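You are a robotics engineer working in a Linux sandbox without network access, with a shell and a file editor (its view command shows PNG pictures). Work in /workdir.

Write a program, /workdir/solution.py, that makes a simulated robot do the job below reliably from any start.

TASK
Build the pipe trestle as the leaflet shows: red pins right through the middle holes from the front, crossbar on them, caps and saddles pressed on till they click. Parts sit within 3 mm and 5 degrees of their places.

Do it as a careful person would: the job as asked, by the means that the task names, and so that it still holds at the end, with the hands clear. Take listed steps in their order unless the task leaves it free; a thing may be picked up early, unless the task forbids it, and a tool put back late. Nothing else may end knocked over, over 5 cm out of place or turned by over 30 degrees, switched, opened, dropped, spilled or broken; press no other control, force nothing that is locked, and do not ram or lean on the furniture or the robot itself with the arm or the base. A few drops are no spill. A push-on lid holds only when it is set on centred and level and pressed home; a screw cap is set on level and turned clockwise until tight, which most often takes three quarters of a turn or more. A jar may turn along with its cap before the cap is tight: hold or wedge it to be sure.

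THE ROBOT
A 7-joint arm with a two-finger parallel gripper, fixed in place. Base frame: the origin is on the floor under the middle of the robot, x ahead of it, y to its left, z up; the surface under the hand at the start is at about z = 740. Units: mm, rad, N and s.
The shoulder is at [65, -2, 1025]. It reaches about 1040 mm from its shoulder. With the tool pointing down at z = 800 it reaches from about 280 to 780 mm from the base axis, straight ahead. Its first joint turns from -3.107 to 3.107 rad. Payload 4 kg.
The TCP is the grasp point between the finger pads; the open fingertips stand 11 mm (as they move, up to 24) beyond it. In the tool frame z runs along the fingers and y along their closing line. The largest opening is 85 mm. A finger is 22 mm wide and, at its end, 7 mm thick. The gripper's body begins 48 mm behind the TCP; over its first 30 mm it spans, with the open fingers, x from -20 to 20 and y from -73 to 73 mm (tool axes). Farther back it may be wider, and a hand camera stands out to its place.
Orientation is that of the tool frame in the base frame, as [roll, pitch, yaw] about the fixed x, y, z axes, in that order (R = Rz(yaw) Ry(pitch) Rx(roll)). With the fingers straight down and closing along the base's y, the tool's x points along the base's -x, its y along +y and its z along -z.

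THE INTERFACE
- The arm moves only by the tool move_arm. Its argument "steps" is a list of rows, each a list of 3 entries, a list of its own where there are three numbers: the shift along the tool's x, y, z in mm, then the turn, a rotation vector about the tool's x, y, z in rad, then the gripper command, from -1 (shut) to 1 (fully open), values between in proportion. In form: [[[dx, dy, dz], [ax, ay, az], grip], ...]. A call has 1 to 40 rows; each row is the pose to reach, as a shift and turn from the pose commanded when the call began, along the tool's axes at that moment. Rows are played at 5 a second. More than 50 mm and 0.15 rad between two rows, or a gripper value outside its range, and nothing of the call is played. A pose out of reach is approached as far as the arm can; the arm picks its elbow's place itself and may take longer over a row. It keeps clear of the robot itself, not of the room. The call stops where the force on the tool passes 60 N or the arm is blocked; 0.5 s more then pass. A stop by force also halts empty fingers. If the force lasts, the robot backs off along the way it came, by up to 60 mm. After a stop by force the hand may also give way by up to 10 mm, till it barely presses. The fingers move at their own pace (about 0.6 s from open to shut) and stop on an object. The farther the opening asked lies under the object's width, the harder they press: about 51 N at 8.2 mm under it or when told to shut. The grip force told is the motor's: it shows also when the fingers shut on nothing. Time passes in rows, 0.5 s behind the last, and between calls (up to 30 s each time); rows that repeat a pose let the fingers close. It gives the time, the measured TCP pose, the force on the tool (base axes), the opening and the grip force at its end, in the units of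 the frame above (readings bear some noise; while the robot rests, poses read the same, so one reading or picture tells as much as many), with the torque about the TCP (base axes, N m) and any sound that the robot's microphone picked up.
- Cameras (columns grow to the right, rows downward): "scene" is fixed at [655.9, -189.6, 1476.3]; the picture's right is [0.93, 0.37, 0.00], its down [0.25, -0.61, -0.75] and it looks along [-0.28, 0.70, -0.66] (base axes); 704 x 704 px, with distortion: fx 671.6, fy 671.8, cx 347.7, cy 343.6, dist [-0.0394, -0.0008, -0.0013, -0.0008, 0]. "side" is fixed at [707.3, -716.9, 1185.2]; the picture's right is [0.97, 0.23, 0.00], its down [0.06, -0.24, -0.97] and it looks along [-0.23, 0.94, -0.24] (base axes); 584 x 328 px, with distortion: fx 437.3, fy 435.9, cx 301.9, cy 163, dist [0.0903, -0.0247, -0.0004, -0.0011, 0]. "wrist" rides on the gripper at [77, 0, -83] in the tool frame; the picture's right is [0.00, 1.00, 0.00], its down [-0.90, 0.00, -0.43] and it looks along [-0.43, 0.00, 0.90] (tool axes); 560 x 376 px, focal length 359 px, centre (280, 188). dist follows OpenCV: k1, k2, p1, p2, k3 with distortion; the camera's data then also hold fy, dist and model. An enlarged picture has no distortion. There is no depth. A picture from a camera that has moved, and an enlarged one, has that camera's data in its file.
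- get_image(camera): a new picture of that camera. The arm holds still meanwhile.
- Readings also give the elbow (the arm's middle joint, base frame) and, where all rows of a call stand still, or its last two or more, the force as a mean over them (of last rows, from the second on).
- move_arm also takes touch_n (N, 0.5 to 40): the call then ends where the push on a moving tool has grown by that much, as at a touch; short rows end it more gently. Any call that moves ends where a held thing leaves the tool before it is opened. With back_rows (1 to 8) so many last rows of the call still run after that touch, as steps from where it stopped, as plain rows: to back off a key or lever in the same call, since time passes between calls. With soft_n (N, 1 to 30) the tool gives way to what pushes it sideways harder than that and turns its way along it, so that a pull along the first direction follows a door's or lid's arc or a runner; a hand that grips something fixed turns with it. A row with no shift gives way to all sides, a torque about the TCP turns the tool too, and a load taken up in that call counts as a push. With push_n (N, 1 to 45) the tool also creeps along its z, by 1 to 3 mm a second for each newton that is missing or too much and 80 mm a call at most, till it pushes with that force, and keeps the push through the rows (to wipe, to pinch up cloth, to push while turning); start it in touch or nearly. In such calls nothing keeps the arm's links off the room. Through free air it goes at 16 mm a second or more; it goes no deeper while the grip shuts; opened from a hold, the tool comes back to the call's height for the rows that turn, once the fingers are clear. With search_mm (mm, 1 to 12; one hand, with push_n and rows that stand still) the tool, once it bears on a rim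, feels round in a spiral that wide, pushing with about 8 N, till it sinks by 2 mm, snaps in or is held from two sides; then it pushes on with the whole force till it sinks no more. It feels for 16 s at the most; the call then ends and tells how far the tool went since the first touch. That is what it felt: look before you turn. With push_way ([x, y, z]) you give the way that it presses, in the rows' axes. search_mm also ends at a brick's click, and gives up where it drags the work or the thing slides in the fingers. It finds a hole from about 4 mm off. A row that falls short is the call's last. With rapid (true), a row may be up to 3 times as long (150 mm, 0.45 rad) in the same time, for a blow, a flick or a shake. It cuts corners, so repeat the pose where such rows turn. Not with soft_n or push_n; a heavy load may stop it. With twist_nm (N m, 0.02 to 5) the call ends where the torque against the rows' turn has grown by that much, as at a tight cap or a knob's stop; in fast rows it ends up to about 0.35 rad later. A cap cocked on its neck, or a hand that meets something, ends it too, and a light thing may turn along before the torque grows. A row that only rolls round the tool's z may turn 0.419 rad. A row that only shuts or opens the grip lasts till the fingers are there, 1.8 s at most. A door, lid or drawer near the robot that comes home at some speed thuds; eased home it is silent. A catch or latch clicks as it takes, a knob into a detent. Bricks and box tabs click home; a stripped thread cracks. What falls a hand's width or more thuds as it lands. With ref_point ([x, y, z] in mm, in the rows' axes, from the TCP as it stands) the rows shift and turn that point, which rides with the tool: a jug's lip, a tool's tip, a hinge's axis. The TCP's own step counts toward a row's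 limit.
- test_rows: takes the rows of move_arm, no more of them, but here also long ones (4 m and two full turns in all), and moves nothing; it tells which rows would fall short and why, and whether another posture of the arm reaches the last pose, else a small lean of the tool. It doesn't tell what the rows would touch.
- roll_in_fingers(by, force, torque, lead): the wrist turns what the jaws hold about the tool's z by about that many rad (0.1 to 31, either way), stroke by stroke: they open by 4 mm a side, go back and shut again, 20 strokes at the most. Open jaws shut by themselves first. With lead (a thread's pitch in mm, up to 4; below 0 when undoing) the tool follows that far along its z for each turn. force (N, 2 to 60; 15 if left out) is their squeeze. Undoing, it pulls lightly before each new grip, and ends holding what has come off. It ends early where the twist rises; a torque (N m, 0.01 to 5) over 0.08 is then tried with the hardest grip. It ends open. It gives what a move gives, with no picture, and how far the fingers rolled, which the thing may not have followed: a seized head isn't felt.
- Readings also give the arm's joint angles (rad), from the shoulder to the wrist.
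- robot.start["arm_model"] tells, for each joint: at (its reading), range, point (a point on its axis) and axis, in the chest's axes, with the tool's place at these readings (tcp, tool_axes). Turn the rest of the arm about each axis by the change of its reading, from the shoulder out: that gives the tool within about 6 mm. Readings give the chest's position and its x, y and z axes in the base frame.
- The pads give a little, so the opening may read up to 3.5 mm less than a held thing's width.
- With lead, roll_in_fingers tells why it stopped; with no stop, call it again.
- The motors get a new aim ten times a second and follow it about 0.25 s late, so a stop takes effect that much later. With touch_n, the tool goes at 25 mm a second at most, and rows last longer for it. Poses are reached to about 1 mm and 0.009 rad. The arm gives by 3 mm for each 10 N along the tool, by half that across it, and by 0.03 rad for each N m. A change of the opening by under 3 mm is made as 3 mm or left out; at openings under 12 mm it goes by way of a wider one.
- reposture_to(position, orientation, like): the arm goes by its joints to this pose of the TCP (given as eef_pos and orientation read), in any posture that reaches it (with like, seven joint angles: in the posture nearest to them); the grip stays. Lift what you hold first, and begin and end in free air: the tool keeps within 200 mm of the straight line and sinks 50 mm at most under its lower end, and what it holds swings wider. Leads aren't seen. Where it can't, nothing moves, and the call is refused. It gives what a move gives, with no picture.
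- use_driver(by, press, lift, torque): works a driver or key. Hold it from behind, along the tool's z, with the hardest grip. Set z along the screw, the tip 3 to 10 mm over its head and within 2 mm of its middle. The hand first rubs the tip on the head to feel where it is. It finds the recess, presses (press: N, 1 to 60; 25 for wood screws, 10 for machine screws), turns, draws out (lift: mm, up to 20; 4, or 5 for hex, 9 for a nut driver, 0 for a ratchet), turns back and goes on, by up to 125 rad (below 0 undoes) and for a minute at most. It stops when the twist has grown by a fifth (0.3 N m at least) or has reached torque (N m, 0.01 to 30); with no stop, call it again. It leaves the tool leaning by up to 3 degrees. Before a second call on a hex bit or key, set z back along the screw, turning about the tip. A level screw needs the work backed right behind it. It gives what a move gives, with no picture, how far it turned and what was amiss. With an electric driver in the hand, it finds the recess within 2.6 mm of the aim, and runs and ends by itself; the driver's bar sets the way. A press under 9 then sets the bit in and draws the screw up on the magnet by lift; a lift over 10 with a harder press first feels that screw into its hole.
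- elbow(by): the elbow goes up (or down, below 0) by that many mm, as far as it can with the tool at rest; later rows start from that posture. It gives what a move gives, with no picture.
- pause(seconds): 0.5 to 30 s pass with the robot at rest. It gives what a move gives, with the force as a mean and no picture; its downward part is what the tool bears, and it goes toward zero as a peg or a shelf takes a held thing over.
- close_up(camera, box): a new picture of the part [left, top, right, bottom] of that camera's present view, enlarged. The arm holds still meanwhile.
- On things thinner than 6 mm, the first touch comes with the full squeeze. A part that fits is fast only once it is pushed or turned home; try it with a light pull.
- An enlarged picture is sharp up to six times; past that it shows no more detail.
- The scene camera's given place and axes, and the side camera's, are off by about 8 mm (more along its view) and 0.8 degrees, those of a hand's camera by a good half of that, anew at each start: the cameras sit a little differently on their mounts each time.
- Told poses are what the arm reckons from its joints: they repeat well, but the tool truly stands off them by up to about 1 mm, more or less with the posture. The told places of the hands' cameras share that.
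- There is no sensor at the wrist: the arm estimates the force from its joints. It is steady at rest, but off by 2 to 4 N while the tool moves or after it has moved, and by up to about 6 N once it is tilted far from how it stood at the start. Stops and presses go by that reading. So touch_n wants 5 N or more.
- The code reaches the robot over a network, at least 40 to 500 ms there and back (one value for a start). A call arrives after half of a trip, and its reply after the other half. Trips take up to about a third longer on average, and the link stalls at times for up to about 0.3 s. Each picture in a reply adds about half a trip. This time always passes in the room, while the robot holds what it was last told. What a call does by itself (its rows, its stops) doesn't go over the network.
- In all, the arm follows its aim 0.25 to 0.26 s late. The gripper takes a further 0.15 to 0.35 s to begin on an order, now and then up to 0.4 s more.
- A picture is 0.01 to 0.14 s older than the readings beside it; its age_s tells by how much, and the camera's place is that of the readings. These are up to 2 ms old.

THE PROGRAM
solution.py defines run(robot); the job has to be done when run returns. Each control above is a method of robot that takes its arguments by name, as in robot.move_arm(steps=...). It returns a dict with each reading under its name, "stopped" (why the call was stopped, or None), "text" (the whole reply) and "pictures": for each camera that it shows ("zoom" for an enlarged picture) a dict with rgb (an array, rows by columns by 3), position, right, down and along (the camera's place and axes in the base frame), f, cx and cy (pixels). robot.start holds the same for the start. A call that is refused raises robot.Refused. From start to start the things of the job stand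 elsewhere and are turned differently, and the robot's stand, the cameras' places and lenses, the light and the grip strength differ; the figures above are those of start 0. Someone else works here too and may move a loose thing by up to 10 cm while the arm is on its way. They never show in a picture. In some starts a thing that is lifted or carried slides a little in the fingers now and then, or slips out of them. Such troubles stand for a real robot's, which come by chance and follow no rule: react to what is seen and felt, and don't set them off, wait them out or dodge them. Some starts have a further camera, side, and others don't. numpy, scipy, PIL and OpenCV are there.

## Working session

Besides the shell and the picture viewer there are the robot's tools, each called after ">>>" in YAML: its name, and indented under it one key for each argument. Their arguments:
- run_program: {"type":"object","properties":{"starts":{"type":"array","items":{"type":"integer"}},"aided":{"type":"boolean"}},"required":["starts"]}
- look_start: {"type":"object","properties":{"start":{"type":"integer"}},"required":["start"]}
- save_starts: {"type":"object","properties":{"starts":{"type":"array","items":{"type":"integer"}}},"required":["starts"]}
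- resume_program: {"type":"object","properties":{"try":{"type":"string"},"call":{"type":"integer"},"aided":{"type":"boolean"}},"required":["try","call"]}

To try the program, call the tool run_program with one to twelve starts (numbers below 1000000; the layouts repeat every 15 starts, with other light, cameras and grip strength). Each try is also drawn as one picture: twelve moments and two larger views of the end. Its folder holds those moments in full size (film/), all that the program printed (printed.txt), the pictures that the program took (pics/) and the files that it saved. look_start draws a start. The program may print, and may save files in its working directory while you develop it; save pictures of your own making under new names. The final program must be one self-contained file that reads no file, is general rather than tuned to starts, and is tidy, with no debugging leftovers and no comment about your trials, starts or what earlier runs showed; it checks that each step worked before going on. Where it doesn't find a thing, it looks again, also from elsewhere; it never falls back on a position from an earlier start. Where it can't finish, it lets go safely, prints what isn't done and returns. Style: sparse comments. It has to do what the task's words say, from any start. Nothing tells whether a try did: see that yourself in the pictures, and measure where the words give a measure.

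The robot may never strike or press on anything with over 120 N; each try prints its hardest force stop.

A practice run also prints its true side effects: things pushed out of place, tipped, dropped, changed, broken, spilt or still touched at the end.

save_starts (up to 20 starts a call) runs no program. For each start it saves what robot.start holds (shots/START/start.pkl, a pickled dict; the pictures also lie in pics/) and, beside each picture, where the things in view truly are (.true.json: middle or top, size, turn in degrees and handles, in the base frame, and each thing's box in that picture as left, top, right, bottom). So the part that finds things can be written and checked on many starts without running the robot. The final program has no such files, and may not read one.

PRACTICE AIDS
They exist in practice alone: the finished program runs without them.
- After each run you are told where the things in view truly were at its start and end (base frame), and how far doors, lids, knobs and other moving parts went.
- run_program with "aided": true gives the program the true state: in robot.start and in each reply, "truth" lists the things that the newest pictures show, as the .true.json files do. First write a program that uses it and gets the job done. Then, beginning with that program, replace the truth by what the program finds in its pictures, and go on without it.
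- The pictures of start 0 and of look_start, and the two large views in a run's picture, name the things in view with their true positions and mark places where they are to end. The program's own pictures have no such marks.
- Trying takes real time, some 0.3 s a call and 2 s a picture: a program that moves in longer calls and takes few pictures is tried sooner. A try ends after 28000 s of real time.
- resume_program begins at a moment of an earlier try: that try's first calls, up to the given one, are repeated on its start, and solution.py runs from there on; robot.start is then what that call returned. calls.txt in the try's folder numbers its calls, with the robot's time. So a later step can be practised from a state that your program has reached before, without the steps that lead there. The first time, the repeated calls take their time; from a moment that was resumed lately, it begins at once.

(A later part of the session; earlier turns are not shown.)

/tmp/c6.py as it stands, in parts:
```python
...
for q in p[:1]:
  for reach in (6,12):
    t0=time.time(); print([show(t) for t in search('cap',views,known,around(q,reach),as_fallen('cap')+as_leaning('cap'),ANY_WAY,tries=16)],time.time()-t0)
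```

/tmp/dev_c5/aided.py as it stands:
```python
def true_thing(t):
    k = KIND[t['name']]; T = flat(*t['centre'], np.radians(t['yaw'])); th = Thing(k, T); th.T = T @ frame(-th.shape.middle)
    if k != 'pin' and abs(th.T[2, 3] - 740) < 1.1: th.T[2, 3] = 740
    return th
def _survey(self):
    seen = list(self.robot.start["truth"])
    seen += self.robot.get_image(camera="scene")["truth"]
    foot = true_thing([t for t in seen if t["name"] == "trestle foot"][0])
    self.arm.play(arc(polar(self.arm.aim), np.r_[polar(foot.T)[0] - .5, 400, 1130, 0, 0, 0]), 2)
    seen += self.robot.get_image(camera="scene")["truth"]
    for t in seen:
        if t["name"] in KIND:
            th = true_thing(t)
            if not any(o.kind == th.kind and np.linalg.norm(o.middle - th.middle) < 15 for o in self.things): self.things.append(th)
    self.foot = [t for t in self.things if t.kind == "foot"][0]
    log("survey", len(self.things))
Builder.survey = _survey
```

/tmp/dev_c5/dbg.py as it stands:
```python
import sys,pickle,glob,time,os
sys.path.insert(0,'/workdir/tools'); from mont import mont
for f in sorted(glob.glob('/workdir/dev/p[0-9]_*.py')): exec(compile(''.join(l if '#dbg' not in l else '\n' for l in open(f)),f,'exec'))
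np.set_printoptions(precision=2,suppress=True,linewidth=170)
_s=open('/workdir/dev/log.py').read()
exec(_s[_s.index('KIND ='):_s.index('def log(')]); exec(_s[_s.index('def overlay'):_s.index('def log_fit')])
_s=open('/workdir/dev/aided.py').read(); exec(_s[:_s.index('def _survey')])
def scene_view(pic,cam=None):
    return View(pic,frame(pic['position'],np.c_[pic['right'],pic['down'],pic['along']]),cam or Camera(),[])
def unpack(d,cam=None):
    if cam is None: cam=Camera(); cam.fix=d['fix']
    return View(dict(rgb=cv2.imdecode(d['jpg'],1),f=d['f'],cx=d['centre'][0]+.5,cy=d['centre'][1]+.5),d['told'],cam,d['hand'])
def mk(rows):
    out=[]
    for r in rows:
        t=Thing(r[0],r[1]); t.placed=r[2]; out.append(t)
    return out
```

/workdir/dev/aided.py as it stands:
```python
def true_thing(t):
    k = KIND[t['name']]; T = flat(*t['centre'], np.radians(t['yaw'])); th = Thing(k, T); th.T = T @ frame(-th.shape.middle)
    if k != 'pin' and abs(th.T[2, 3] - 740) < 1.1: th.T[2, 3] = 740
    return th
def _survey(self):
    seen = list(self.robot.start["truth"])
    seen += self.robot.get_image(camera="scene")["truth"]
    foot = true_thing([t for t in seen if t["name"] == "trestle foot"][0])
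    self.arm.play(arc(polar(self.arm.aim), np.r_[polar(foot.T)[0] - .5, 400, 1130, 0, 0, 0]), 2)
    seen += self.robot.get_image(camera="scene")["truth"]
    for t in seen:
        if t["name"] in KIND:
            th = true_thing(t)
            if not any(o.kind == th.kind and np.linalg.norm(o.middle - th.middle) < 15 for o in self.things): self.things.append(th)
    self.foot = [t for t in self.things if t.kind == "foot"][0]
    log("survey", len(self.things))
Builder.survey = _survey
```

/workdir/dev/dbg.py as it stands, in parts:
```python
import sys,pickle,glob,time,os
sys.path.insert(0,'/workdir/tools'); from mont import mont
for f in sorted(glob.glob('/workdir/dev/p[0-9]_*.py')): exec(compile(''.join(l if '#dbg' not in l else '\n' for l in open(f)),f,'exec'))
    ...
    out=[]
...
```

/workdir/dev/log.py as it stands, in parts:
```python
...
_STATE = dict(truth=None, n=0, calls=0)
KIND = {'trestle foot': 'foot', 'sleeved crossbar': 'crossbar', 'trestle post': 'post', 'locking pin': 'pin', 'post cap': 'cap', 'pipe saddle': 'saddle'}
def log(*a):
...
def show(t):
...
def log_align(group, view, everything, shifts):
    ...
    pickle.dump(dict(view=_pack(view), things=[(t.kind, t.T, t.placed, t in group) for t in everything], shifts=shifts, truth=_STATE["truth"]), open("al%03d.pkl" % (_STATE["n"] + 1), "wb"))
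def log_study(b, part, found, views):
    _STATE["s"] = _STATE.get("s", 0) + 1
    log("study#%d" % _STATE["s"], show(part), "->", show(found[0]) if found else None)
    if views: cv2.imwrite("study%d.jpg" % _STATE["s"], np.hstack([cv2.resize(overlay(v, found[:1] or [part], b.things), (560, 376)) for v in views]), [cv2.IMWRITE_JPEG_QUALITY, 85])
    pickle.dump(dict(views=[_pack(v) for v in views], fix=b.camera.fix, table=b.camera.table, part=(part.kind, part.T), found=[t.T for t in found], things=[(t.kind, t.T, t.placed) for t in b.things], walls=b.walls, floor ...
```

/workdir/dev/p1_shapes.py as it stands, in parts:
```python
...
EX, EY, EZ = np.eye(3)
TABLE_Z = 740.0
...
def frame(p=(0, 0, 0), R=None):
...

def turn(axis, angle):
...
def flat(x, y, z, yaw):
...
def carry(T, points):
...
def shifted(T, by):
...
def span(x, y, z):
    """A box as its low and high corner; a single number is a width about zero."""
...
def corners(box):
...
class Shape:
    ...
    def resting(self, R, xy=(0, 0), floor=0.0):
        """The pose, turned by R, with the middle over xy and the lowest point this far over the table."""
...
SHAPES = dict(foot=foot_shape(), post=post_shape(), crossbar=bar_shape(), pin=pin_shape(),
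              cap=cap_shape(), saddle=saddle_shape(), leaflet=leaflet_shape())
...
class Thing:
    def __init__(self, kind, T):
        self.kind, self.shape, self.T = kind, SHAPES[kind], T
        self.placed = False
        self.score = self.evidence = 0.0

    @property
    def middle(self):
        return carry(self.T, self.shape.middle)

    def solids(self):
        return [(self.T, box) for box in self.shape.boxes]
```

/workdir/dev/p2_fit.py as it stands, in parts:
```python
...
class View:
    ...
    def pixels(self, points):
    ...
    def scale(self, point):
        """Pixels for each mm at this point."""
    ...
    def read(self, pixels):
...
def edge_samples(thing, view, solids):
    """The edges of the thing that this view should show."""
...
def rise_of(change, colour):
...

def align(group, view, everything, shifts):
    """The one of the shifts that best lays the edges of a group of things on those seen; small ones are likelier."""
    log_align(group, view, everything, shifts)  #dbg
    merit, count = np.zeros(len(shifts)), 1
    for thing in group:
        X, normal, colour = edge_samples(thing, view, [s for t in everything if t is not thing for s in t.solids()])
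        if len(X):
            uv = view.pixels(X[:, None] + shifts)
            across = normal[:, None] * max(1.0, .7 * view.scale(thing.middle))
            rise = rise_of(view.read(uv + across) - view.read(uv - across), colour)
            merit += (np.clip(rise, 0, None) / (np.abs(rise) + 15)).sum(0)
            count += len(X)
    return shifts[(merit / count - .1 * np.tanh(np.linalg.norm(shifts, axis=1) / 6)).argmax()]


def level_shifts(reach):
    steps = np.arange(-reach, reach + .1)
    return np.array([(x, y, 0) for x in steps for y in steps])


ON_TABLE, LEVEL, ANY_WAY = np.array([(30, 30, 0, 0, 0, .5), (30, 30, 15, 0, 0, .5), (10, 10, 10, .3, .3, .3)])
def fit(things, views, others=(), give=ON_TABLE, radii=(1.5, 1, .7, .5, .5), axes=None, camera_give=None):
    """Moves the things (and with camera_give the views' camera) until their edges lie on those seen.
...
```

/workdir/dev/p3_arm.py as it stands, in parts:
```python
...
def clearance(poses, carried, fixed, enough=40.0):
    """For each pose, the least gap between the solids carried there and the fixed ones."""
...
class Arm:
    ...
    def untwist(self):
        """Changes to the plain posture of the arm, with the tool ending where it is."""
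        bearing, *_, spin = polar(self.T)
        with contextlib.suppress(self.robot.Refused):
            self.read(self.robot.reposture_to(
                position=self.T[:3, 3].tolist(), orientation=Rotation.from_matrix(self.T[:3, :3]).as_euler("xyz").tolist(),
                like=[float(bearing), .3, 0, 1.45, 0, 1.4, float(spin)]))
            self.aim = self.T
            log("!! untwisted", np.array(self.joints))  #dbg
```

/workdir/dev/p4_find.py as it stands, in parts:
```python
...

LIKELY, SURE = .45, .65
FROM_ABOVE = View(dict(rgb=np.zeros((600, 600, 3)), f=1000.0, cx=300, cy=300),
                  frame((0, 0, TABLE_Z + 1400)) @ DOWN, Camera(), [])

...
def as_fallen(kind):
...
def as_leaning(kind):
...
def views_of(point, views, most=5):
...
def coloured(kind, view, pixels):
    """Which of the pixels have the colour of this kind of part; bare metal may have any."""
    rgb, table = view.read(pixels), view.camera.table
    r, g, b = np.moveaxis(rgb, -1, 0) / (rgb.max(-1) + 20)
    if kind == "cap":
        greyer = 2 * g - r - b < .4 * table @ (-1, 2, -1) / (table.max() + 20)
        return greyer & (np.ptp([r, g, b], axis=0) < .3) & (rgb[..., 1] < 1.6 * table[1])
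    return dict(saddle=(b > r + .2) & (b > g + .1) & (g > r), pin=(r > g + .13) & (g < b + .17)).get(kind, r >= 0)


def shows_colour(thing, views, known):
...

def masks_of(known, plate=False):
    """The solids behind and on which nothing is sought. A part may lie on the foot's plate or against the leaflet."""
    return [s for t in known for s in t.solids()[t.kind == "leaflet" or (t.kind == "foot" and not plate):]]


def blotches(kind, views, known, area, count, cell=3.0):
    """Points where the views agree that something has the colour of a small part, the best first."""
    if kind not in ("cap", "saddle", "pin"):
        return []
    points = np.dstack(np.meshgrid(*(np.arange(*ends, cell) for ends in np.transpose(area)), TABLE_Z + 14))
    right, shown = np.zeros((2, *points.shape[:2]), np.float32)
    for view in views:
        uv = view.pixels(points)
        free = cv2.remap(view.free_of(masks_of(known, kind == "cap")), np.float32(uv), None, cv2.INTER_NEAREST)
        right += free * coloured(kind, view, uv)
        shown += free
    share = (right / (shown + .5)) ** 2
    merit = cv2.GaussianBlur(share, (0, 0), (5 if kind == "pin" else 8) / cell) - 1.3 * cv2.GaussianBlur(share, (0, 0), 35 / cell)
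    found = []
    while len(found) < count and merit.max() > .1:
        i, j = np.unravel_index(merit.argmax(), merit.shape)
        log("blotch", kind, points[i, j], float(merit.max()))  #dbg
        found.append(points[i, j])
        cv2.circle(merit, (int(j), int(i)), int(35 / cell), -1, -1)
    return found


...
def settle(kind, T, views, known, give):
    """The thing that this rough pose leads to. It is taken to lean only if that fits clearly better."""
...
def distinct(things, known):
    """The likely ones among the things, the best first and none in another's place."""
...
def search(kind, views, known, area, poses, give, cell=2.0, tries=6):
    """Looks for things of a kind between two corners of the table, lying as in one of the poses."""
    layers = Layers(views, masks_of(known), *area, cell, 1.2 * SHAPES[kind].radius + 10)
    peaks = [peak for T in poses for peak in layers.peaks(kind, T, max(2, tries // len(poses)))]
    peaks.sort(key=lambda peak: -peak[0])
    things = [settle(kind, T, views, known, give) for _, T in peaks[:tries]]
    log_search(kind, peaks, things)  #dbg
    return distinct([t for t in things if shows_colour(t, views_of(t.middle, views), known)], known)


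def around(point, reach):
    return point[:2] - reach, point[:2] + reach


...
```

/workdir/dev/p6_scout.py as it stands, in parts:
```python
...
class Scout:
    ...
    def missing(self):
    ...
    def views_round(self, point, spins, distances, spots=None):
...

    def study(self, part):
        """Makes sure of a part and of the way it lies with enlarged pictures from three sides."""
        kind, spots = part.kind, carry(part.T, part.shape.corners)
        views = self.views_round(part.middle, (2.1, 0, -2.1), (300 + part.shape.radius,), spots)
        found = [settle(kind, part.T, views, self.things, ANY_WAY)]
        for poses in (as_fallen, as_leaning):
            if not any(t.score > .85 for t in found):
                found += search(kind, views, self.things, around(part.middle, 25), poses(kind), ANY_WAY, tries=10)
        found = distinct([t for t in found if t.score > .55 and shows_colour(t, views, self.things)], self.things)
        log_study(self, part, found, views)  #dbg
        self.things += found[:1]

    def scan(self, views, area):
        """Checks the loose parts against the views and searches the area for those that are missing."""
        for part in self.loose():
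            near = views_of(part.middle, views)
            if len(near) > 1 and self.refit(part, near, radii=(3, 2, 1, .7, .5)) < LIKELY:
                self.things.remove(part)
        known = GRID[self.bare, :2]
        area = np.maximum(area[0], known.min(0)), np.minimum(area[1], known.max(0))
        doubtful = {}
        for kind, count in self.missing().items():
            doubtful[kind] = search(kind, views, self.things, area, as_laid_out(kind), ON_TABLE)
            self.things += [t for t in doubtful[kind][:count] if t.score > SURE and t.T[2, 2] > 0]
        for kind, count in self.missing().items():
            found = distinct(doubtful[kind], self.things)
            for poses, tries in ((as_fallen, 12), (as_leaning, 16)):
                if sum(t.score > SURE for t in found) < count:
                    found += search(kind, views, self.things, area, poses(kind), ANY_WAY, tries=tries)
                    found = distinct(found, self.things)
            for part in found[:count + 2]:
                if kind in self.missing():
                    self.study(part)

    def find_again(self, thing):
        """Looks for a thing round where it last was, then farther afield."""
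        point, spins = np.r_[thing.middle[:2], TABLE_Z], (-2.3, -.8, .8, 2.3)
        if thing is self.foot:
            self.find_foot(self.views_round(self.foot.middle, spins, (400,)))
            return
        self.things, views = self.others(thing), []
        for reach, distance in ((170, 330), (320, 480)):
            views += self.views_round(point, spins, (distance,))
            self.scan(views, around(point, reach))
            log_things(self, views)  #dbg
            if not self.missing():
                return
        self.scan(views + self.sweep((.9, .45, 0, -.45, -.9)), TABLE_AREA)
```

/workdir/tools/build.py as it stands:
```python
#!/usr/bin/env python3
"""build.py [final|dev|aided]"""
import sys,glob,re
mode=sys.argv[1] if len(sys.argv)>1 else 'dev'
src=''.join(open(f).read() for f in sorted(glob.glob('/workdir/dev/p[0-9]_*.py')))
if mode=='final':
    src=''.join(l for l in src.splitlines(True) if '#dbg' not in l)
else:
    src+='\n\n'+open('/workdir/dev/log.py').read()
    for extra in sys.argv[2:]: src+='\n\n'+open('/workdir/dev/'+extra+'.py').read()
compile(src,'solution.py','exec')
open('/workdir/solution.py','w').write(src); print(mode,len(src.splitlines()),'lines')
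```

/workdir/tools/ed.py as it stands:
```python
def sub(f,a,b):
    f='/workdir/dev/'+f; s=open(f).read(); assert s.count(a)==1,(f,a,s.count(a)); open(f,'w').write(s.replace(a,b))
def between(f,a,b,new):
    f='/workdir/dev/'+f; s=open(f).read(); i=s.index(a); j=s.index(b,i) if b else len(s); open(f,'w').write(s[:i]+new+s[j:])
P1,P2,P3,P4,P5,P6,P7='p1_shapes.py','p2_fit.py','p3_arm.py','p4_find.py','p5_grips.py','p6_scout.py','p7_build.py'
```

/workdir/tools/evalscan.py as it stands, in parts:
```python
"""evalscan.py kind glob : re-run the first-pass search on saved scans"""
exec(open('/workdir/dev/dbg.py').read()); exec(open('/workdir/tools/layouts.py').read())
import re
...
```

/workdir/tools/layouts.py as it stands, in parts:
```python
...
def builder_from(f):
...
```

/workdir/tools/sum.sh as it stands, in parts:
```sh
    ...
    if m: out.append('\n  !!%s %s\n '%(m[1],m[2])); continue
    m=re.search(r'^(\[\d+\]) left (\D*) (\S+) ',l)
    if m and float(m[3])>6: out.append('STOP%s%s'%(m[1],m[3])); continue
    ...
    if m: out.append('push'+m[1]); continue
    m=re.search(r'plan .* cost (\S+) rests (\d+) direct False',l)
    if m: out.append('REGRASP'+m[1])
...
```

```bash
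cd /workdir && cat > /tmp/e3.py <<'E'
exec(open('/workdir/tools/ed.py').read())
between(P4,'def masks_of','def blotches','''def masks_of(known, spared):
    """The solids that blot out the picture, less the lowest one of some kinds: a part may lie on or against that."""
    return [s for thing in known for s in thing.solids()[thing.kind in spared:]]


''')
sub(P4,'masks_of(known, kind == "cap")','masks_of(known, () if kind == "cap" else ("foot",))')
sub(P4,'masks_of(known), *area','masks_of(known, ("foot", "leaflet")), *area')
sub(P4,'(b > r + .2) & (b > g + .1) & (g > r), pin=(r > g + .13) & (g < b + .17)','(b > r + .27) & (b > g + .13) & (g > r), pin=(r > g + .18) & (g < b + .14)')
E
python3 /tmp/e3.py; sed -i 's/for reach in (6,12)/for reach in (8,14,30)/' /tmp/c6.py; python3 /tmp/c6.py
```

```text
start14/ cap 0.66*1 0.60*1 [240. -68.] 0.42 [240.  88.] 0.41  start14/ saddle 0.58*2 0.52*7  start14/ pin 0.67*3 0.63*4 | 0.2s
start32/ cap 0.67*1 0.59*2 [658. 711.] 0.34 [628. 678.] 0.31  start32/ saddle 0.60*1 0.54*1  start32/ pin 0.72*5 0.70*1 | 0.2s
start35/ cap 0.64*2 0.62*1 [649. 694.] 0.29 [205. 958.] 0.26  start35/ saddle 0.61*2 0.56*2  start35/ pin 0.73*2 0.73*1 | 0.2s
start38/ cap 0.69*1 0.66*1 [-50. 458.] 0.26 [-50. 641.] 0.25  start38/ saddle 0.59*3 0.49*8  start38/ pin 0.71*2 0.70*1 | 0.2s
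start39/ cap 0.68*1 0.65*1 [460. 802.] 0.29 [211. 967.] 0.25  start39/ saddle 0.53*7 0.51*1  start39/ pin 0.73*2 0.73*1 | 0.2s
start41/ cap 0.70*2 0.65*1 [-50. 463.] 0.35 [-50. 637.] 0.30  start41/ saddle 0.53*12 0.38*13 [661. 232.] 0.21 [739. 160.] 0.16  start41/ pin 0.74*0 0.70*2 | 0.2s
start42/ cap 0.69*1 0.66*1 [538. 749.] 0.27 [-50. 530.] 0.22  start42/ saddle 0.61*1 0.59*4  start42/ pin 0.74*1 0.73*2 | 0.2s
start35/ cap [679. 481.] 0.47 [217. 766.] 0.27 [208. 343.] 0.25 [382. 169.] 0.22  start35/ saddle 0.58*3 0.50*7 [829. 304.] 0.22  start35/ pin | 0.1s
[array([679., 481., 754.]), array([616., -56., 754.]), array([382., 169., 754.])]
['cap (675.6 479.4 755.6) yaw 139.8 tilt 81.7 sc 0.48 ev 3'] 2.0631327629089355
['cap (675.6 479.4 755.6) yaw 139.8 tilt 81.7 sc 0.48 ev 3'] 2.078930377960205
['cap (675.6 479.4 755.6) yaw 139.8 tilt 81.7 sc 0.48 ev 3'] 2.1052560806274414
```

```bash
cd /workdir && cat > /tmp/c7.py <<'E'
exec(open('/workdir/dev/dbg.py').read()); exec(open('/workdir/tools/layouts.py').read())
b,P,views=builder_from('/workdir/runs/015_start35/scan1.pkl')
lf=[t for t in b.things if t.kind=='leaflet'][0]; lf.T=SHAPES['leaflet'].resting(lf.T[:3,:3],lf.middle[:2]); fit([lf],views,[b.foot],ON_TABLE,(14,10,6,4,2.5,1.5,1))
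b,P,views=builder_from('/workdir/runs/015_start35/scan4.pkl'); b.camera.table=np.array([63,86,68.])
known=[t for t in b.things if t.kind!='leaflet' and (t.placed or t.kind!='cap')]+[lf]
q=np.array([679,481,754.]); views=views_of(q,views)
for tries in (30,80):
    t0=time.time(); print([show(t) for t in search('cap',views,known,around(q,8),as_fallen('cap')+as_leaning('cap'),ANY_WAY,tries=tries)],time.time()-t0)
def agreement(thing,view,solids,shifts,width):
    X,normal,colour=edge_samples(thing,view,solids)
    if not len(X): return np.zeros(len(shifts)),0
    uv=view.pixels(X[:,None]+shifts); across=normal[:,None]*max(1.0,width*view.scale(thing.middle))
    rise=rise_of(view.read(uv+across)-view.read(uv-across),colour)
    return (np.clip(rise,0,None)/(np.abs(rise)+15)).sum(0),len(X)
solids=[s for t in known for s in t.solids()]
for width in (1.5,2.5):
    t0=time.time(); shifts=2*level_shifts(3); ranked=[]
    near=[s for s in solids if np.linalg.norm(carry(s[0],s[1].mean(0))-q)<300]
    for T,yaw in itertools.product([T for T in as_fallen('cap')+as_leaning('cap') if carry(T,SHAPES['cap'].hull)[:,2].min()<745],np.arange(0,6.28,.3)):
        t=Thing('cap',flat(*q[:2],0,yaw)@T); r=[agreement(t,v,near,shifts,width) for v in views]
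        m=sum(a for a,_ in r)/(1+sum(n for _,n in r)); ranked.append((m.max(),shifted(t.T,shifts[m.argmax()])))
    ranked.sort(key=lambda r:-r[0]); print(time.time()-t0)
    for m,T in ranked[:6]: print('%.2f'%m,show(settle('cap',T,views,known,ANY_WAY)))
E
python3 /tmp/c7.py
```

```text
['cap (675.6 479.4 755.6) yaw 139.8 tilt 81.7 sc 0.48 ev 3'] 3.3680362701416016
['cap (678.4 480.1 755.2) yaw 132.4 tilt 72.0 sc 0.48 ev 4'] 6.382232189178467
2.8904404640197754
0.42 cap (680.7 482.0 755.1) yaw 133.2 tilt 61.3 sc 0.69 ev 22
0.38 cap (680.6 481.9 755.3) yaw 132.8 tilt 61.4 sc 0.69 ev 22
0.34 cap (680.5 481.7 755.7) yaw 131.9 tilt 60.8 sc 0.71 ev 23
0.33 cap (680.4 481.8 755.5) yaw -47.2 tilt 61.4 sc 0.71 ev 24
0.33 cap (683.2 482.7 754.1) yaw 119.2 tilt 41.7 sc 0.39 ev -6
0.32 cap (678.4 480.2 755.2) yaw 132.5 tilt 72.0 sc 0.48 ev 4
2.8501968383789062
0.51 cap (680.7 482.0 755.1) yaw 133.2 tilt 61.3 sc 0.69 ev 22
0.48 cap (680.6 481.9 755.3) yaw 132.8 tilt 61.4 sc 0.69 ev 22
0.44 cap (683.2 482.7 754.1) yaw 119.2 tilt 41.7 sc 0.39 ev -6
0.44 cap (680.5 481.7 755.7) yaw 131.9 tilt 60.8 sc 0.71 ev 23
0.42 cap (684.4 484.7 751.5) yaw -55.8 tilt 34.2 sc 0.42 ev -2
0.42 cap (683.3 482.9 754.1) yaw 26.1 tilt 37.9 sc 0.37 ev -9
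```

```bash
cd /workdir && cat > /tmp/e4.py <<'E'
exec(open('/workdir/tools/ed.py').read())
between(P2,'def align','def level_shifts','''def agreement(group, views, everything, shifts, width=.7):
    """For each shift, how well the edges of a group of things then lie on those seen, give or take a width."""
    merit, count = np.zeros(len(shifts)), 1
    for thing, view in itertools.product(group, views):
        X, normal, colour = edge_samples(thing, view, [s for t in everything if t is not thing for s in t.solids()])
        if len(X):
            uv = view.pixels(X[:, None] + shifts)
            across = normal[:, None] * max(1.0, width * view.scale(thing.middle))
            rise = rise_of(view.read(uv + across) - view.read(uv - across), colour)
            merit += (np.clip(rise, 0, None) / (np.abs(rise) + 15)).sum(0)
            count += len(X)
    return merit / max(count, 20 * len(views))


def align(group, view, everything, shifts):
    """The one of the shifts that fits best; small ones are likelier."""
    log_align(group, view, everything, shifts)  #dbg
    return shifts[(agreement(group, [view], everything, shifts) - .1 * np.tanh(np.linalg.norm(shifts, axis=1) / 6)).argmax()]


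''')
sub(P4,'''LIKELY, SURE = .45, .65
''','''LIKELY, SURE = .45, .65
SMALL = ("cap", "saddle", "pin")
''')
sub(P4,'''    if kind not in ("cap", "saddle", "pin"):
        return []
''','')
sub(P4,'merit.max() > .1:','merit.max() > .2:')
sub(P4,'''def around(point, reach):''','''def search_at(kind, views, known, point, tries=8):
    """Tries all the ways in which a small part may lie with its body at about this point."""
    near = [t for t in known if clearance([frame(point)], [(frame(), span(1, 1, (0, 200)))], t.solids(), 120)[0] < 120]
    shifts, ranked, shape = 2.5 * level_shifts(3), [], SHAPES[kind]
    on_plate = any(t.kind == "foot" and clearance([frame(point)], [(frame(), span(1, 1, 60))], t.solids())[0] < 15 for t in near)
    for T, yaw in itertools.product(as_fallen(kind) + as_leaning(kind), np.arange(0, 2 * np.pi, 9 / shape.radius)):
        if on_plate or carry(T, shape.hull)[:, 2].min() < TABLE_Z + 1:
            thing = Thing(kind, turn(EZ, yaw) @ T)
            thing.T = shifted(thing.T, (point - thing.body) * (1, 1, 0))
            merit = agreement([thing], views, near, shifts, 2.0)
            ranked.append((merit.max(), shifted(thing.T, shifts[merit.argmax()])))
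    ranked.sort(key=lambda pair: -pair[0])
    return [settle(kind, T, views, known, ANY_WAY) for _, T in ranked[:tries]]


def around(point, reach):''')
sub(P1,'''    def solids(self):
        return [(self.T, box)''','''    @property
    def body(self):
        """The middle of the thing, or of a pin's handle."""
        return self.T[:3, 3] if self.kind == "pin" else self.middle

    def solids(self):
        return [(self.T, box)''')
between(P6,'    def study','    def scan','''    def study(self, kind, point, rough=None):
        """Makes sure of a part and of the way it lies with enlarged pictures from three sides."""
        radius = SHAPES[kind].radius
        spots = carry(rough, SHAPES[kind].corners) if rough is not None else point + corners(span(radius, radius, 28))
        views = self.views_round(point, (2.1, 0, -2.1), (300 + radius,), spots)
        found = [settle(kind, rough, views, self.things, ANY_WAY)] if rough is not None else []
        if kind in SMALL:
            found += search_at(kind, views, self.things, point)
        elif found[0].score < .8:
            found += search(kind, views, self.things, around(point, 40), as_leaning(kind), ANY_WAY, tries=12)
        found = distinct([t for t in found if t.score > .55 and shows_colour(t, views, self.things)], self.things)
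        log_study(self, kind, point, found, views)  #dbg
        self.things += found[:1]

''')
between(P6,'''        for kind, count in self.missing().items():
            found = distinct(doubtful''','    def find_again','''        for kind, count in self.missing().items():
            found = distinct(doubtful[kind], self.things)
            for poses in (as_fallen,) if kind in SMALL else (as_fallen, as_leaning):
                if sum(t.score > SURE for t in found) < count:
                    found += search(kind, views, self.things, area, poses(kind), ANY_WAY, tries=14)
                    found = distinct(found, self.things)
            leads = [(t.score, t.body, t.T) for t in found]
            if kind in SMALL:
                leads += [(merit + .2, point, None) for merit, point in blotches(kind, views, self.things, area, count + 1)]
            studied = []
            for _, point, rough in sorted(leads, key=lambda lead: -lead[0])[:count + 3]:
                if kind in self.missing() and all(np.hypot(*(point - other)[:2]) > 12 for other in studied):
                    self.study(kind, point, rough)
                    studied.append(point)

''')
sub(P4,'found.append(points[i, j])','found.append((merit.max(), points[i, j]))')
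sub(P4,'"""Points where the views agree that something has the colour of a small part, the best first."""','"""Points where the views agree that something has the colour of a small part, each with its merit."""')
s=open('/workdir/dev/log.py').read()
s=s.replace('def log_study(b, part, found, views):','def log_study(b, kind, point, found, views):').replace('show(part), "->", show(found[0]) if found else None)','kind, point.round(), "->", show(found[0]) if found else None, _truth(kind))').replace('found[:1] or [part]','found[:1]').replace('part=(part.kind, part.T)','part=(kind, point)')
s+='''def _truth(kind):
    return " ".join("true %s %s" % (np.round(t["centre"]), t.get("size")) for t in _STATE["truth"] or [] if KIND.get(t["name"]) == kind and t["centre"][2] < 900)
'''
open('/workdir/dev/log.py','w').write(s)
E
python3 /tmp/e4.py && python3 tools/build.py dev drops && cat > tools/drops.sh <<'E'
#!/bin/bash
# drops.sh RUN : what happened after each drop
for d in /workdir/runs/$1_start*; do echo "== $(basename $d) $(tail -n 1 $d/log.txt) $(grep -E 'Stopped|built|Error' $d/printed.txt | head -1)"; python3 - $d/log.txt <<'P'
import re,sys
out=[]
for l in open(sys.argv[1]):
    n=l.split()[0]
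    m=re.search(r'!! DROP (\w+) \[(.*)\]',l)
    if m: out.append('\n  %sDROP %s@%s'%(n,m[1],','.join(m[2].replace('.','').split()))); continue
    m=re.search(r'study#(\d+) (\w+) \[(.*?)\] -> (\w+ \((.*?)\) yaw \S+ tilt (\S+) sc (\S+)|None)',l)
    if m: out.append('st%s:'%m[1]+('%s/t%.0f/%s'%(','.join('%.0f'%float(v) for v in m[5].split()),float(m[6]),m[7]) if m[5] else 'x')); continue
    m=re.search(r'!! trouble (?:left |right )?(\w+) (.*)',l)
    if m: out.append(n+('SLIP' if 'slipped' in m[2] else '<'+m[2].replace('the '+m[1]+' ','')+'>')); continue
    m=re.search(r'plan .* cost (\S+) rests (\d+) direct False',l)
    if m: out.append('R%.0f'%float(m[1])); continue
    m=re.search(r'misfit (?:left |right )?(\w+) short (\S+) aside (\S+) askew (\S+) score (\S+) clicked (\w)',l)
    if m: out.append(m[1][:3]+('' if abs(float(m[2]))<2.5 and float(m[3])<3 and float(m[5])>.65 else '(%.0f %.0f %s)'%(float(m[2]),float(m[3]),m[5]))); continue
    m=re.search(r'^(\[\d+\]) left (\D*) (\S+) ',l)
    if m and float(m[3])>6: out.append('STOP%.0f'%float(m[3])); continue
    if 'untwisted' in l: out.append('UNTWIST')
print('  '+' '.join(out))
P
done
E
chmod +x tools/drops.sh
```

```text
dev 1799 lines
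```

>>> run_program:
  starts: [36,35,14,41,38]
  aided: true

```text
start 36: the program ran to its end; ended at 1196 s after 560 calls; force stops 0; side effects: none; picture: runs/017_start36/film.png
truly, at the start (base frame, mm): trestle foot middle [391.0, 511.0, 767.0], turned 131.0 degrees; sleeved crossbar middle [285.0, 441.0, 758.0], turned 128.0 degrees; trestle post middle [599.0, 448.0, 825.0], turned -4.0 degrees; locking pin middle [524.0, 213.0, 755.0], turned -21.0 degrees; trestle post middle [255.0, 373.0, 825.0], turned -114.0 degrees; locking pin middle [580.0, 192.0, 755.0], turned -21.0 degrees; post cap middle [617.0, 290.0, 750.0], turned -35.0 degrees; pipe saddle middle [511.0, 345.0, 755.0], turned -129.0 degrees; post cap middle [731.0, 280.0, 750.0], turned -48.0 degrees; pipe saddle middle [690.0, 362.0, 755.0], turned -70.0 degrees; pin rest middle [551.0, 199.0, 748.0], turned -21.0 degrees
truly, at the end (base frame, mm): trestle foot middle [391.0, 511.0, 767.0], turned 131.0 degrees; sleeved crossbar middle [390.0, 511.0, 869.0], turned 131.0 degrees; trestle post middle [325.0, 586.0, 837.0], turned 131.0 degrees; locking pin middle [465.0, 444.0, 846.0], turned 131.0 degrees; trestle post middle [457.0, 436.0, 837.0], turned -139.0 degrees; locking pin middle [334.0, 595.0, 846.0], turned -47.0 degrees; post cap middle [325.0, 586.0, 921.0], turned 41.0 degrees; pipe saddle middle [414.0, 484.0, 883.0], turned -49.0 degrees; post cap middle [457.0, 436.0, 921.0], turned -49.0 degrees; pipe saddle middle [366.0, 538.0, 883.0], turned -49.0 degrees
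truly, parts that move: brown sample box lid flap turns from 90 (shut) to 0 (open) degrees: 0 at the start, 0 to 0 on the way, 0 at the end; brown sample box left lid wing turns from 90 (shut) to 0 (open) degrees: 0 at the start, 0 to 0 on the way, 0 at the end; brown sample box lid turns from 90 (shut) to 0 (open) degrees: 0 at the start, 0 to 0 on the way, 0 at the end; brown sample box right lid wing turns from 90 (shut) to 0 (open) degrees: 0 at the start, 0 to 0 on the way, 0 at the end
left post: the post slipped out of the fingers
right pin: the pin slipped out of the fingers
crossbar: the crossbar slipped out of the fingers
left cap: the cap slipped out of the fingers
left cap: the cap is not where it was
left saddle: the saddle slipped out of the fingers
The trestle is built.

start 35: the program ran to its end; ended at 595 s after 259 calls; force stops 0; side effects: none; picture: runs/017_start35/film.png
truly, at the start (base frame, mm): trestle foot middle [516.0, 384.0, 767.0], turned -109.0 degrees; sleeved crossbar middle [256.0, 499.0, 758.0], turned 180.0 degrees; trestle post middle [308.0, 658.0, 825.0], turned -166.0 degrees; locking pin middle [571.0, 146.0, 755.0], turned -42.0 degrees; trestle post middle [192.0, 682.0, 825.0], turned 22.0 degrees; locking pin middle [615.0, 105.0, 755.0], turned -42.0 degrees; post cap middle [680.0, 286.0, 750.0], turned 119.0 degrees; pipe saddle middle [720.0, 345.0, 755.0], turned -37.0 degrees; post cap middle [642.0, 242.0, 750.0], turned -67.0 degrees; pipe saddle middle [803.0, 308.0, 755.0], turned -68.0 degrees; pin rest middle [591.0, 123.0, 748.0], turned -42.0 degrees
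truly, at the end (base frame, mm): trestle foot middle [516.0, 384.0, 767.0], turned -109.0 degrees; sleeved crossbar middle [256.0, 499.0, 758.0], turned 180.0 degrees; trestle post middle [525.0, 601.0, 755.0], turned -50.0 degrees; locking pin middle [571.0, 146.0, 755.0], turned -42.0 degrees; trestle post middle [192.0, 682.0, 825.0], turned 22.0 degrees; locking pin middle [615.0, 105.0, 755.0], turned -42.0 degrees; post cap middle [680.0, 286.0, 750.0], turned 119.0 degrees; pipe saddle middle [720.0, 345.0, 755.0], turned -37.0 degrees; post cap middle [642.0, 242.0, 750.0], turned -67.0 degrees; pipe saddle middle [803.0, 308.0, 755.0], turned -68.0 degrees
truly, parts that move: brown sample box lid flap turns from 90 (shut) to 0 (open) degrees: 0 at the start, 0 to 0 on the way, 0 at the end; brown sample box left lid wing turns from 90 (shut) to 0 (open) degrees: 0 at the start, 0 to 0 on the way, 0 at the end
left post: the post slipped out of the fingers
left post: the post lies where no grip suits it
left post: the post lies where no grip suits it
left post: the post lies where no grip suits it
left post: the post lies where no grip suits it
left post: the post lies where no grip suits it
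left post: the post lies where no grip suits it
left post: the post lies where no grip suits it
left post: the post lies where no grip suits it
left post: the post lies where no grip suits it
left post: the post lies where no grip suits it
left post: the post lies where no grip suits it
Stopped: the left post could not be fitted. Not done: left post, right post, left pin, right pin, crossbar, left cap, right cap, left saddle, right saddle

start 14: the program ran to its end; ended at 1023 s after 451 calls; force stops 0; side effects: none; picture: runs/017_start14/film.png
truly, at the start (base frame, mm): trestle foot middle [482.0, -4.0, 767.0], turned 84.0 degrees; sleeved crossbar middle [352.0, 208.0, 758.0], turned -104.0 degrees; trestle post middle [584.0, -154.0, 825.0], turned 88.0 degrees; locking pin middle [363.0, -282.0, 755.0], turned -84.0 degrees; trestle post middle [602.0, -40.0, 825.0], turned -133.0 degrees; locking pin middle [369.0, -342.0, 755.0], turned -84.0 degrees; post cap middle [518.0, -252.0, 750.0], turned -102.0 degrees; pipe saddle middle [589.0, -264.0, 755.0], turned -116.0 degrees; post cap middle [500.0, -368.0, 750.0], turned -92.0 degrees; pipe saddle middle [676.0, -367.0, 755.0], turned -157.0 degrees; leaflet middle [793.0, -28.0, 873.0], turned -107.0 degrees
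truly, at the end (base frame, mm): trestle foot middle [482.0, -4.0, 767.0], turned 84.0 degrees; sleeved crossbar middle [482.0, -4.0, 869.0], turned -96.0 degrees; trestle post middle [471.0, -104.0, 837.0], turned 84.0 degrees; locking pin middle [483.0, -105.0, 846.0], turned 84.0 degrees; trestle post middle [492.0, 95.0, 837.0], turned -96.0 degrees; locking pin middle [504.0, 94.0, 846.0], turned 84.0 degrees; post cap middle [471.0, -104.0, 921.0], turned -96.0 degrees; pipe saddle middle [477.0, -40.0, 883.0], turned 84.0 degrees; post cap middle [492.0, 95.0, 921.0], turned -96.0 degrees; pipe saddle middle [485.0, 32.0, 883.0], turned -96.0 degrees; leaflet middle [793.0, -28.0, 873.0], turned -107.0 degrees
truly, parts that move: brown sample box lid flap turns from 90 (shut) to 0 (open) degrees: 0 at the start, 0 to 0 on the way, 0 at the end; brown sample box left lid wing turns from 90 (shut) to 0 (open) degrees: 0 at the start, 0 to 0 on the way, 0 at the end; brown sample box lid turns from 90 (shut) to 0 (open) degrees: 0 at the start, 0 to 0 on the way, 0 at the end; brown sample box right lid wing turns from 90 (shut) to 0 (open) degrees: 0 at the start, 0 to 0 on the way, 0 at the end
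left pin: the pin slipped out of the fingers
crossbar: the crossbar slipped out of the fingers
crossbar: the crossbar lies where no grip suits it
crossbar: the crossbar lies where no grip suits it
crossbar: the crossbar lies where no grip suits it
left cap: the cap could not be gripped
left saddle: the saddle slipped out of the fingers
The trestle is built.

start 41: the program ran to its end; ended at 1024 s after 489 calls; force stops 0; side effects: tr pin0 on the floor; picture: runs/017_start41/film.png
truly, at the start (base frame, mm): trestle foot middle [487.0, 280.0, 767.0], turned 49.0 degrees; sleeved crossbar middle [298.0, 337.0, 758.0], turned -114.0 degrees; trestle post middle [326.0, 583.0, 825.0], turned -135.0 degrees; locking pin middle [501.0, 81.0, 755.0], turned -22.0 degrees; trestle post middle [213.0, 646.0, 825.0], turned -114.0 degrees; locking pin middle [557.0, 58.0, 755.0], turned -22.0 degrees; post cap middle [579.0, 230.0, 750.0], turned 26.0 degrees; pipe saddle middle [685.0, 230.0, 755.0], turned 36.0 degrees; post cap middle [630.0, 10.0, 750.0], turned -71.0 degrees; pipe saddle middle [764.0, 164.0, 755.0], turned -33.0 degrees
truly, at the end (base frame, mm): trestle foot middle [487.0, 280.0, 767.0], turned 49.0 degrees; sleeved crossbar middle [298.0, 337.0, 758.0], turned -114.0 degrees; trestle post middle [421.0, 205.0, 837.0], turned -131.0 degrees; locking pin middle [109.0, -176.0, 40.0], turned 26.0 degrees; trestle post middle [552.0, 356.0, 837.0], turned -131.0 degrees; locking pin middle [430.0, 197.0, 846.0], turned 49.0 degrees; post cap middle [579.0, 230.0, 750.0], turned 26.0 degrees; pipe saddle middle [685.0, 230.0, 755.0], turned 36.0 degrees; post cap middle [630.0, 10.0, 750.0], turned -71.0 degrees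; pipe saddle middle [764.0, 164.0, 755.0], turned -33.0 degrees
truly, parts that move: brown sample box lid flap turns from 90 (shut) to 0 (open) degrees: 0 at the start, 0 to 0 on the way, 0 at the end; brown sample box left lid wing turns from 90 (shut) to 0 (open) degrees: 0 at the start, 0 to 0 on the way, 0 at the end
left post: the post slipped out of the fingers
left pin: the pin slipped out of the fingers
right pin: no pin is to be seen
right pin: no pin is to be seen
right pin: no pin is to be seen
right pin: no pin is to be seen
right pin: no pin is to be seen
right pin: no pin is to be seen
right pin: no pin is to be seen
right pin: no pin is to be seen
right pin: no pin is to be seen
right pin: no pin is to be seen
right pin: no pin is to be seen
right pin: no pin is to be seen
Stopped: the right pin could not be fitted. Not done: right pin, crossbar, left cap, right cap, left saddle, right saddle

start 38: the program ran to its end; ended at 649 s after 283 calls; force stops 0; side effects: none; picture: runs/017_start38/film.png
truly, at the start (base frame, mm): trestle foot middle [443.0, 298.0, 767.0], turned 6.0 degrees; sleeved crossbar middle [228.0, 413.0, 758.0], turned -150.0 degrees; trestle post middle [357.0, 552.0, 825.0], turned 101.0 degrees; locking pin middle [474.0, 68.0, 755.0], turned -48.0 degrees; trestle post middle [186.0, 507.0, 825.0], turned -174.0 degrees; locking pin middle [515.0, 23.0, 755.0], turned -48.0 degrees; post cap middle [583.0, 152.0, 750.0], turned 86.0 degrees; pipe saddle middle [688.0, 267.0, 755.0], turned -46.0 degrees; post cap middle [639.0, 236.0, 750.0], turned -19.0 degrees; pipe saddle middle [746.0, 238.0, 755.0], turned -30.0 degrees; pin rest middle [492.0, 43.0, 748.0], turned -48.0 degrees
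truly, at the end (base frame, mm): trestle foot middle [443.0, 298.0, 767.0], turned 6.0 degrees; sleeved crossbar middle [449.0, 373.0, 758.0], turned -177.0 degrees; trestle post middle [343.0, 288.0, 837.0], turned 6.0 degrees; locking pin middle [344.0, 276.0, 846.0], turned 6.0 degrees; trestle post middle [542.0, 308.0, 837.0], turned 96.0 degrees; locking pin middle [544.0, 297.0, 846.0], turned 6.0 degrees; post cap middle [583.0, 152.0, 750.0], turned 86.0 degrees; pipe saddle middle [688.0, 267.0, 755.0], turned -46.0 degrees; post cap middle [639.0, 236.0, 750.0], turned -19.0 degrees; pipe saddle middle [746.0, 238.0, 755.0], turned -30.0 degrees
truly, parts that move: brown sample box lid flap turns from 90 (shut) to 0 (open) degrees: 0 at the start, 0 to 0 on the way, 0 at the end; brown sample box left lid wing turns from 90 (shut) to 0 (open) degrees: 0 at the start, 0 to 0 on the way, 0 at the end
crossbar: the crossbar slipped out of the fingers
crossbar: the crossbar lies where no grip suits it
crossbar: the crossbar lies where no grip suits it
crossbar: the crossbar lies where no grip suits it
crossbar: the crossbar lies where no grip suits it
crossbar: the crossbar lies where no grip suits it
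crossbar: the crossbar lies where no grip suits it
crossbar: the crossbar lies where no grip suits it
crossbar: the crossbar lies where no grip suits it
crossbar: the crossbar lies where no grip suits it
solution.py:1432: RuntimeWarning: invalid value encountered in arccos
  log("plan", place, "cost", (take + onward)[k], "rests", len(rests), "direct", onward[k] == seats[:, k].min(), "w", grips[k][0].width, grips[k][0].point, "lean", np.degrees(np.arccos(min(1, -(part.T @ grips[k][1])[2, 2]))), "side", grips[k][1][1, 0])  #dbg
crossbar: the crossbar lies where no grip suits it
crossbar: the crossbar lies where no grip suits it
Stopped: the crossbar could not be fitted. Not done: crossbar, left cap, right cap, left saddle, right saddle
```

```bash
cd /workdir && tools/drops.sh 016
```

```text
== 016_start*  
tail: cannot open '/workdir/runs/016_start*/log.txt' for reading: No such file or directory
grep: /workdir/runs/016_start*/printed.txt: No such file or directory
Traceback (most recent call last):
  File "<stdin>", line 3, in <module>
FileNotFoundError: [Errno 2] No such file or directory: '/workdir/runs/016_start*/log.txt'
```

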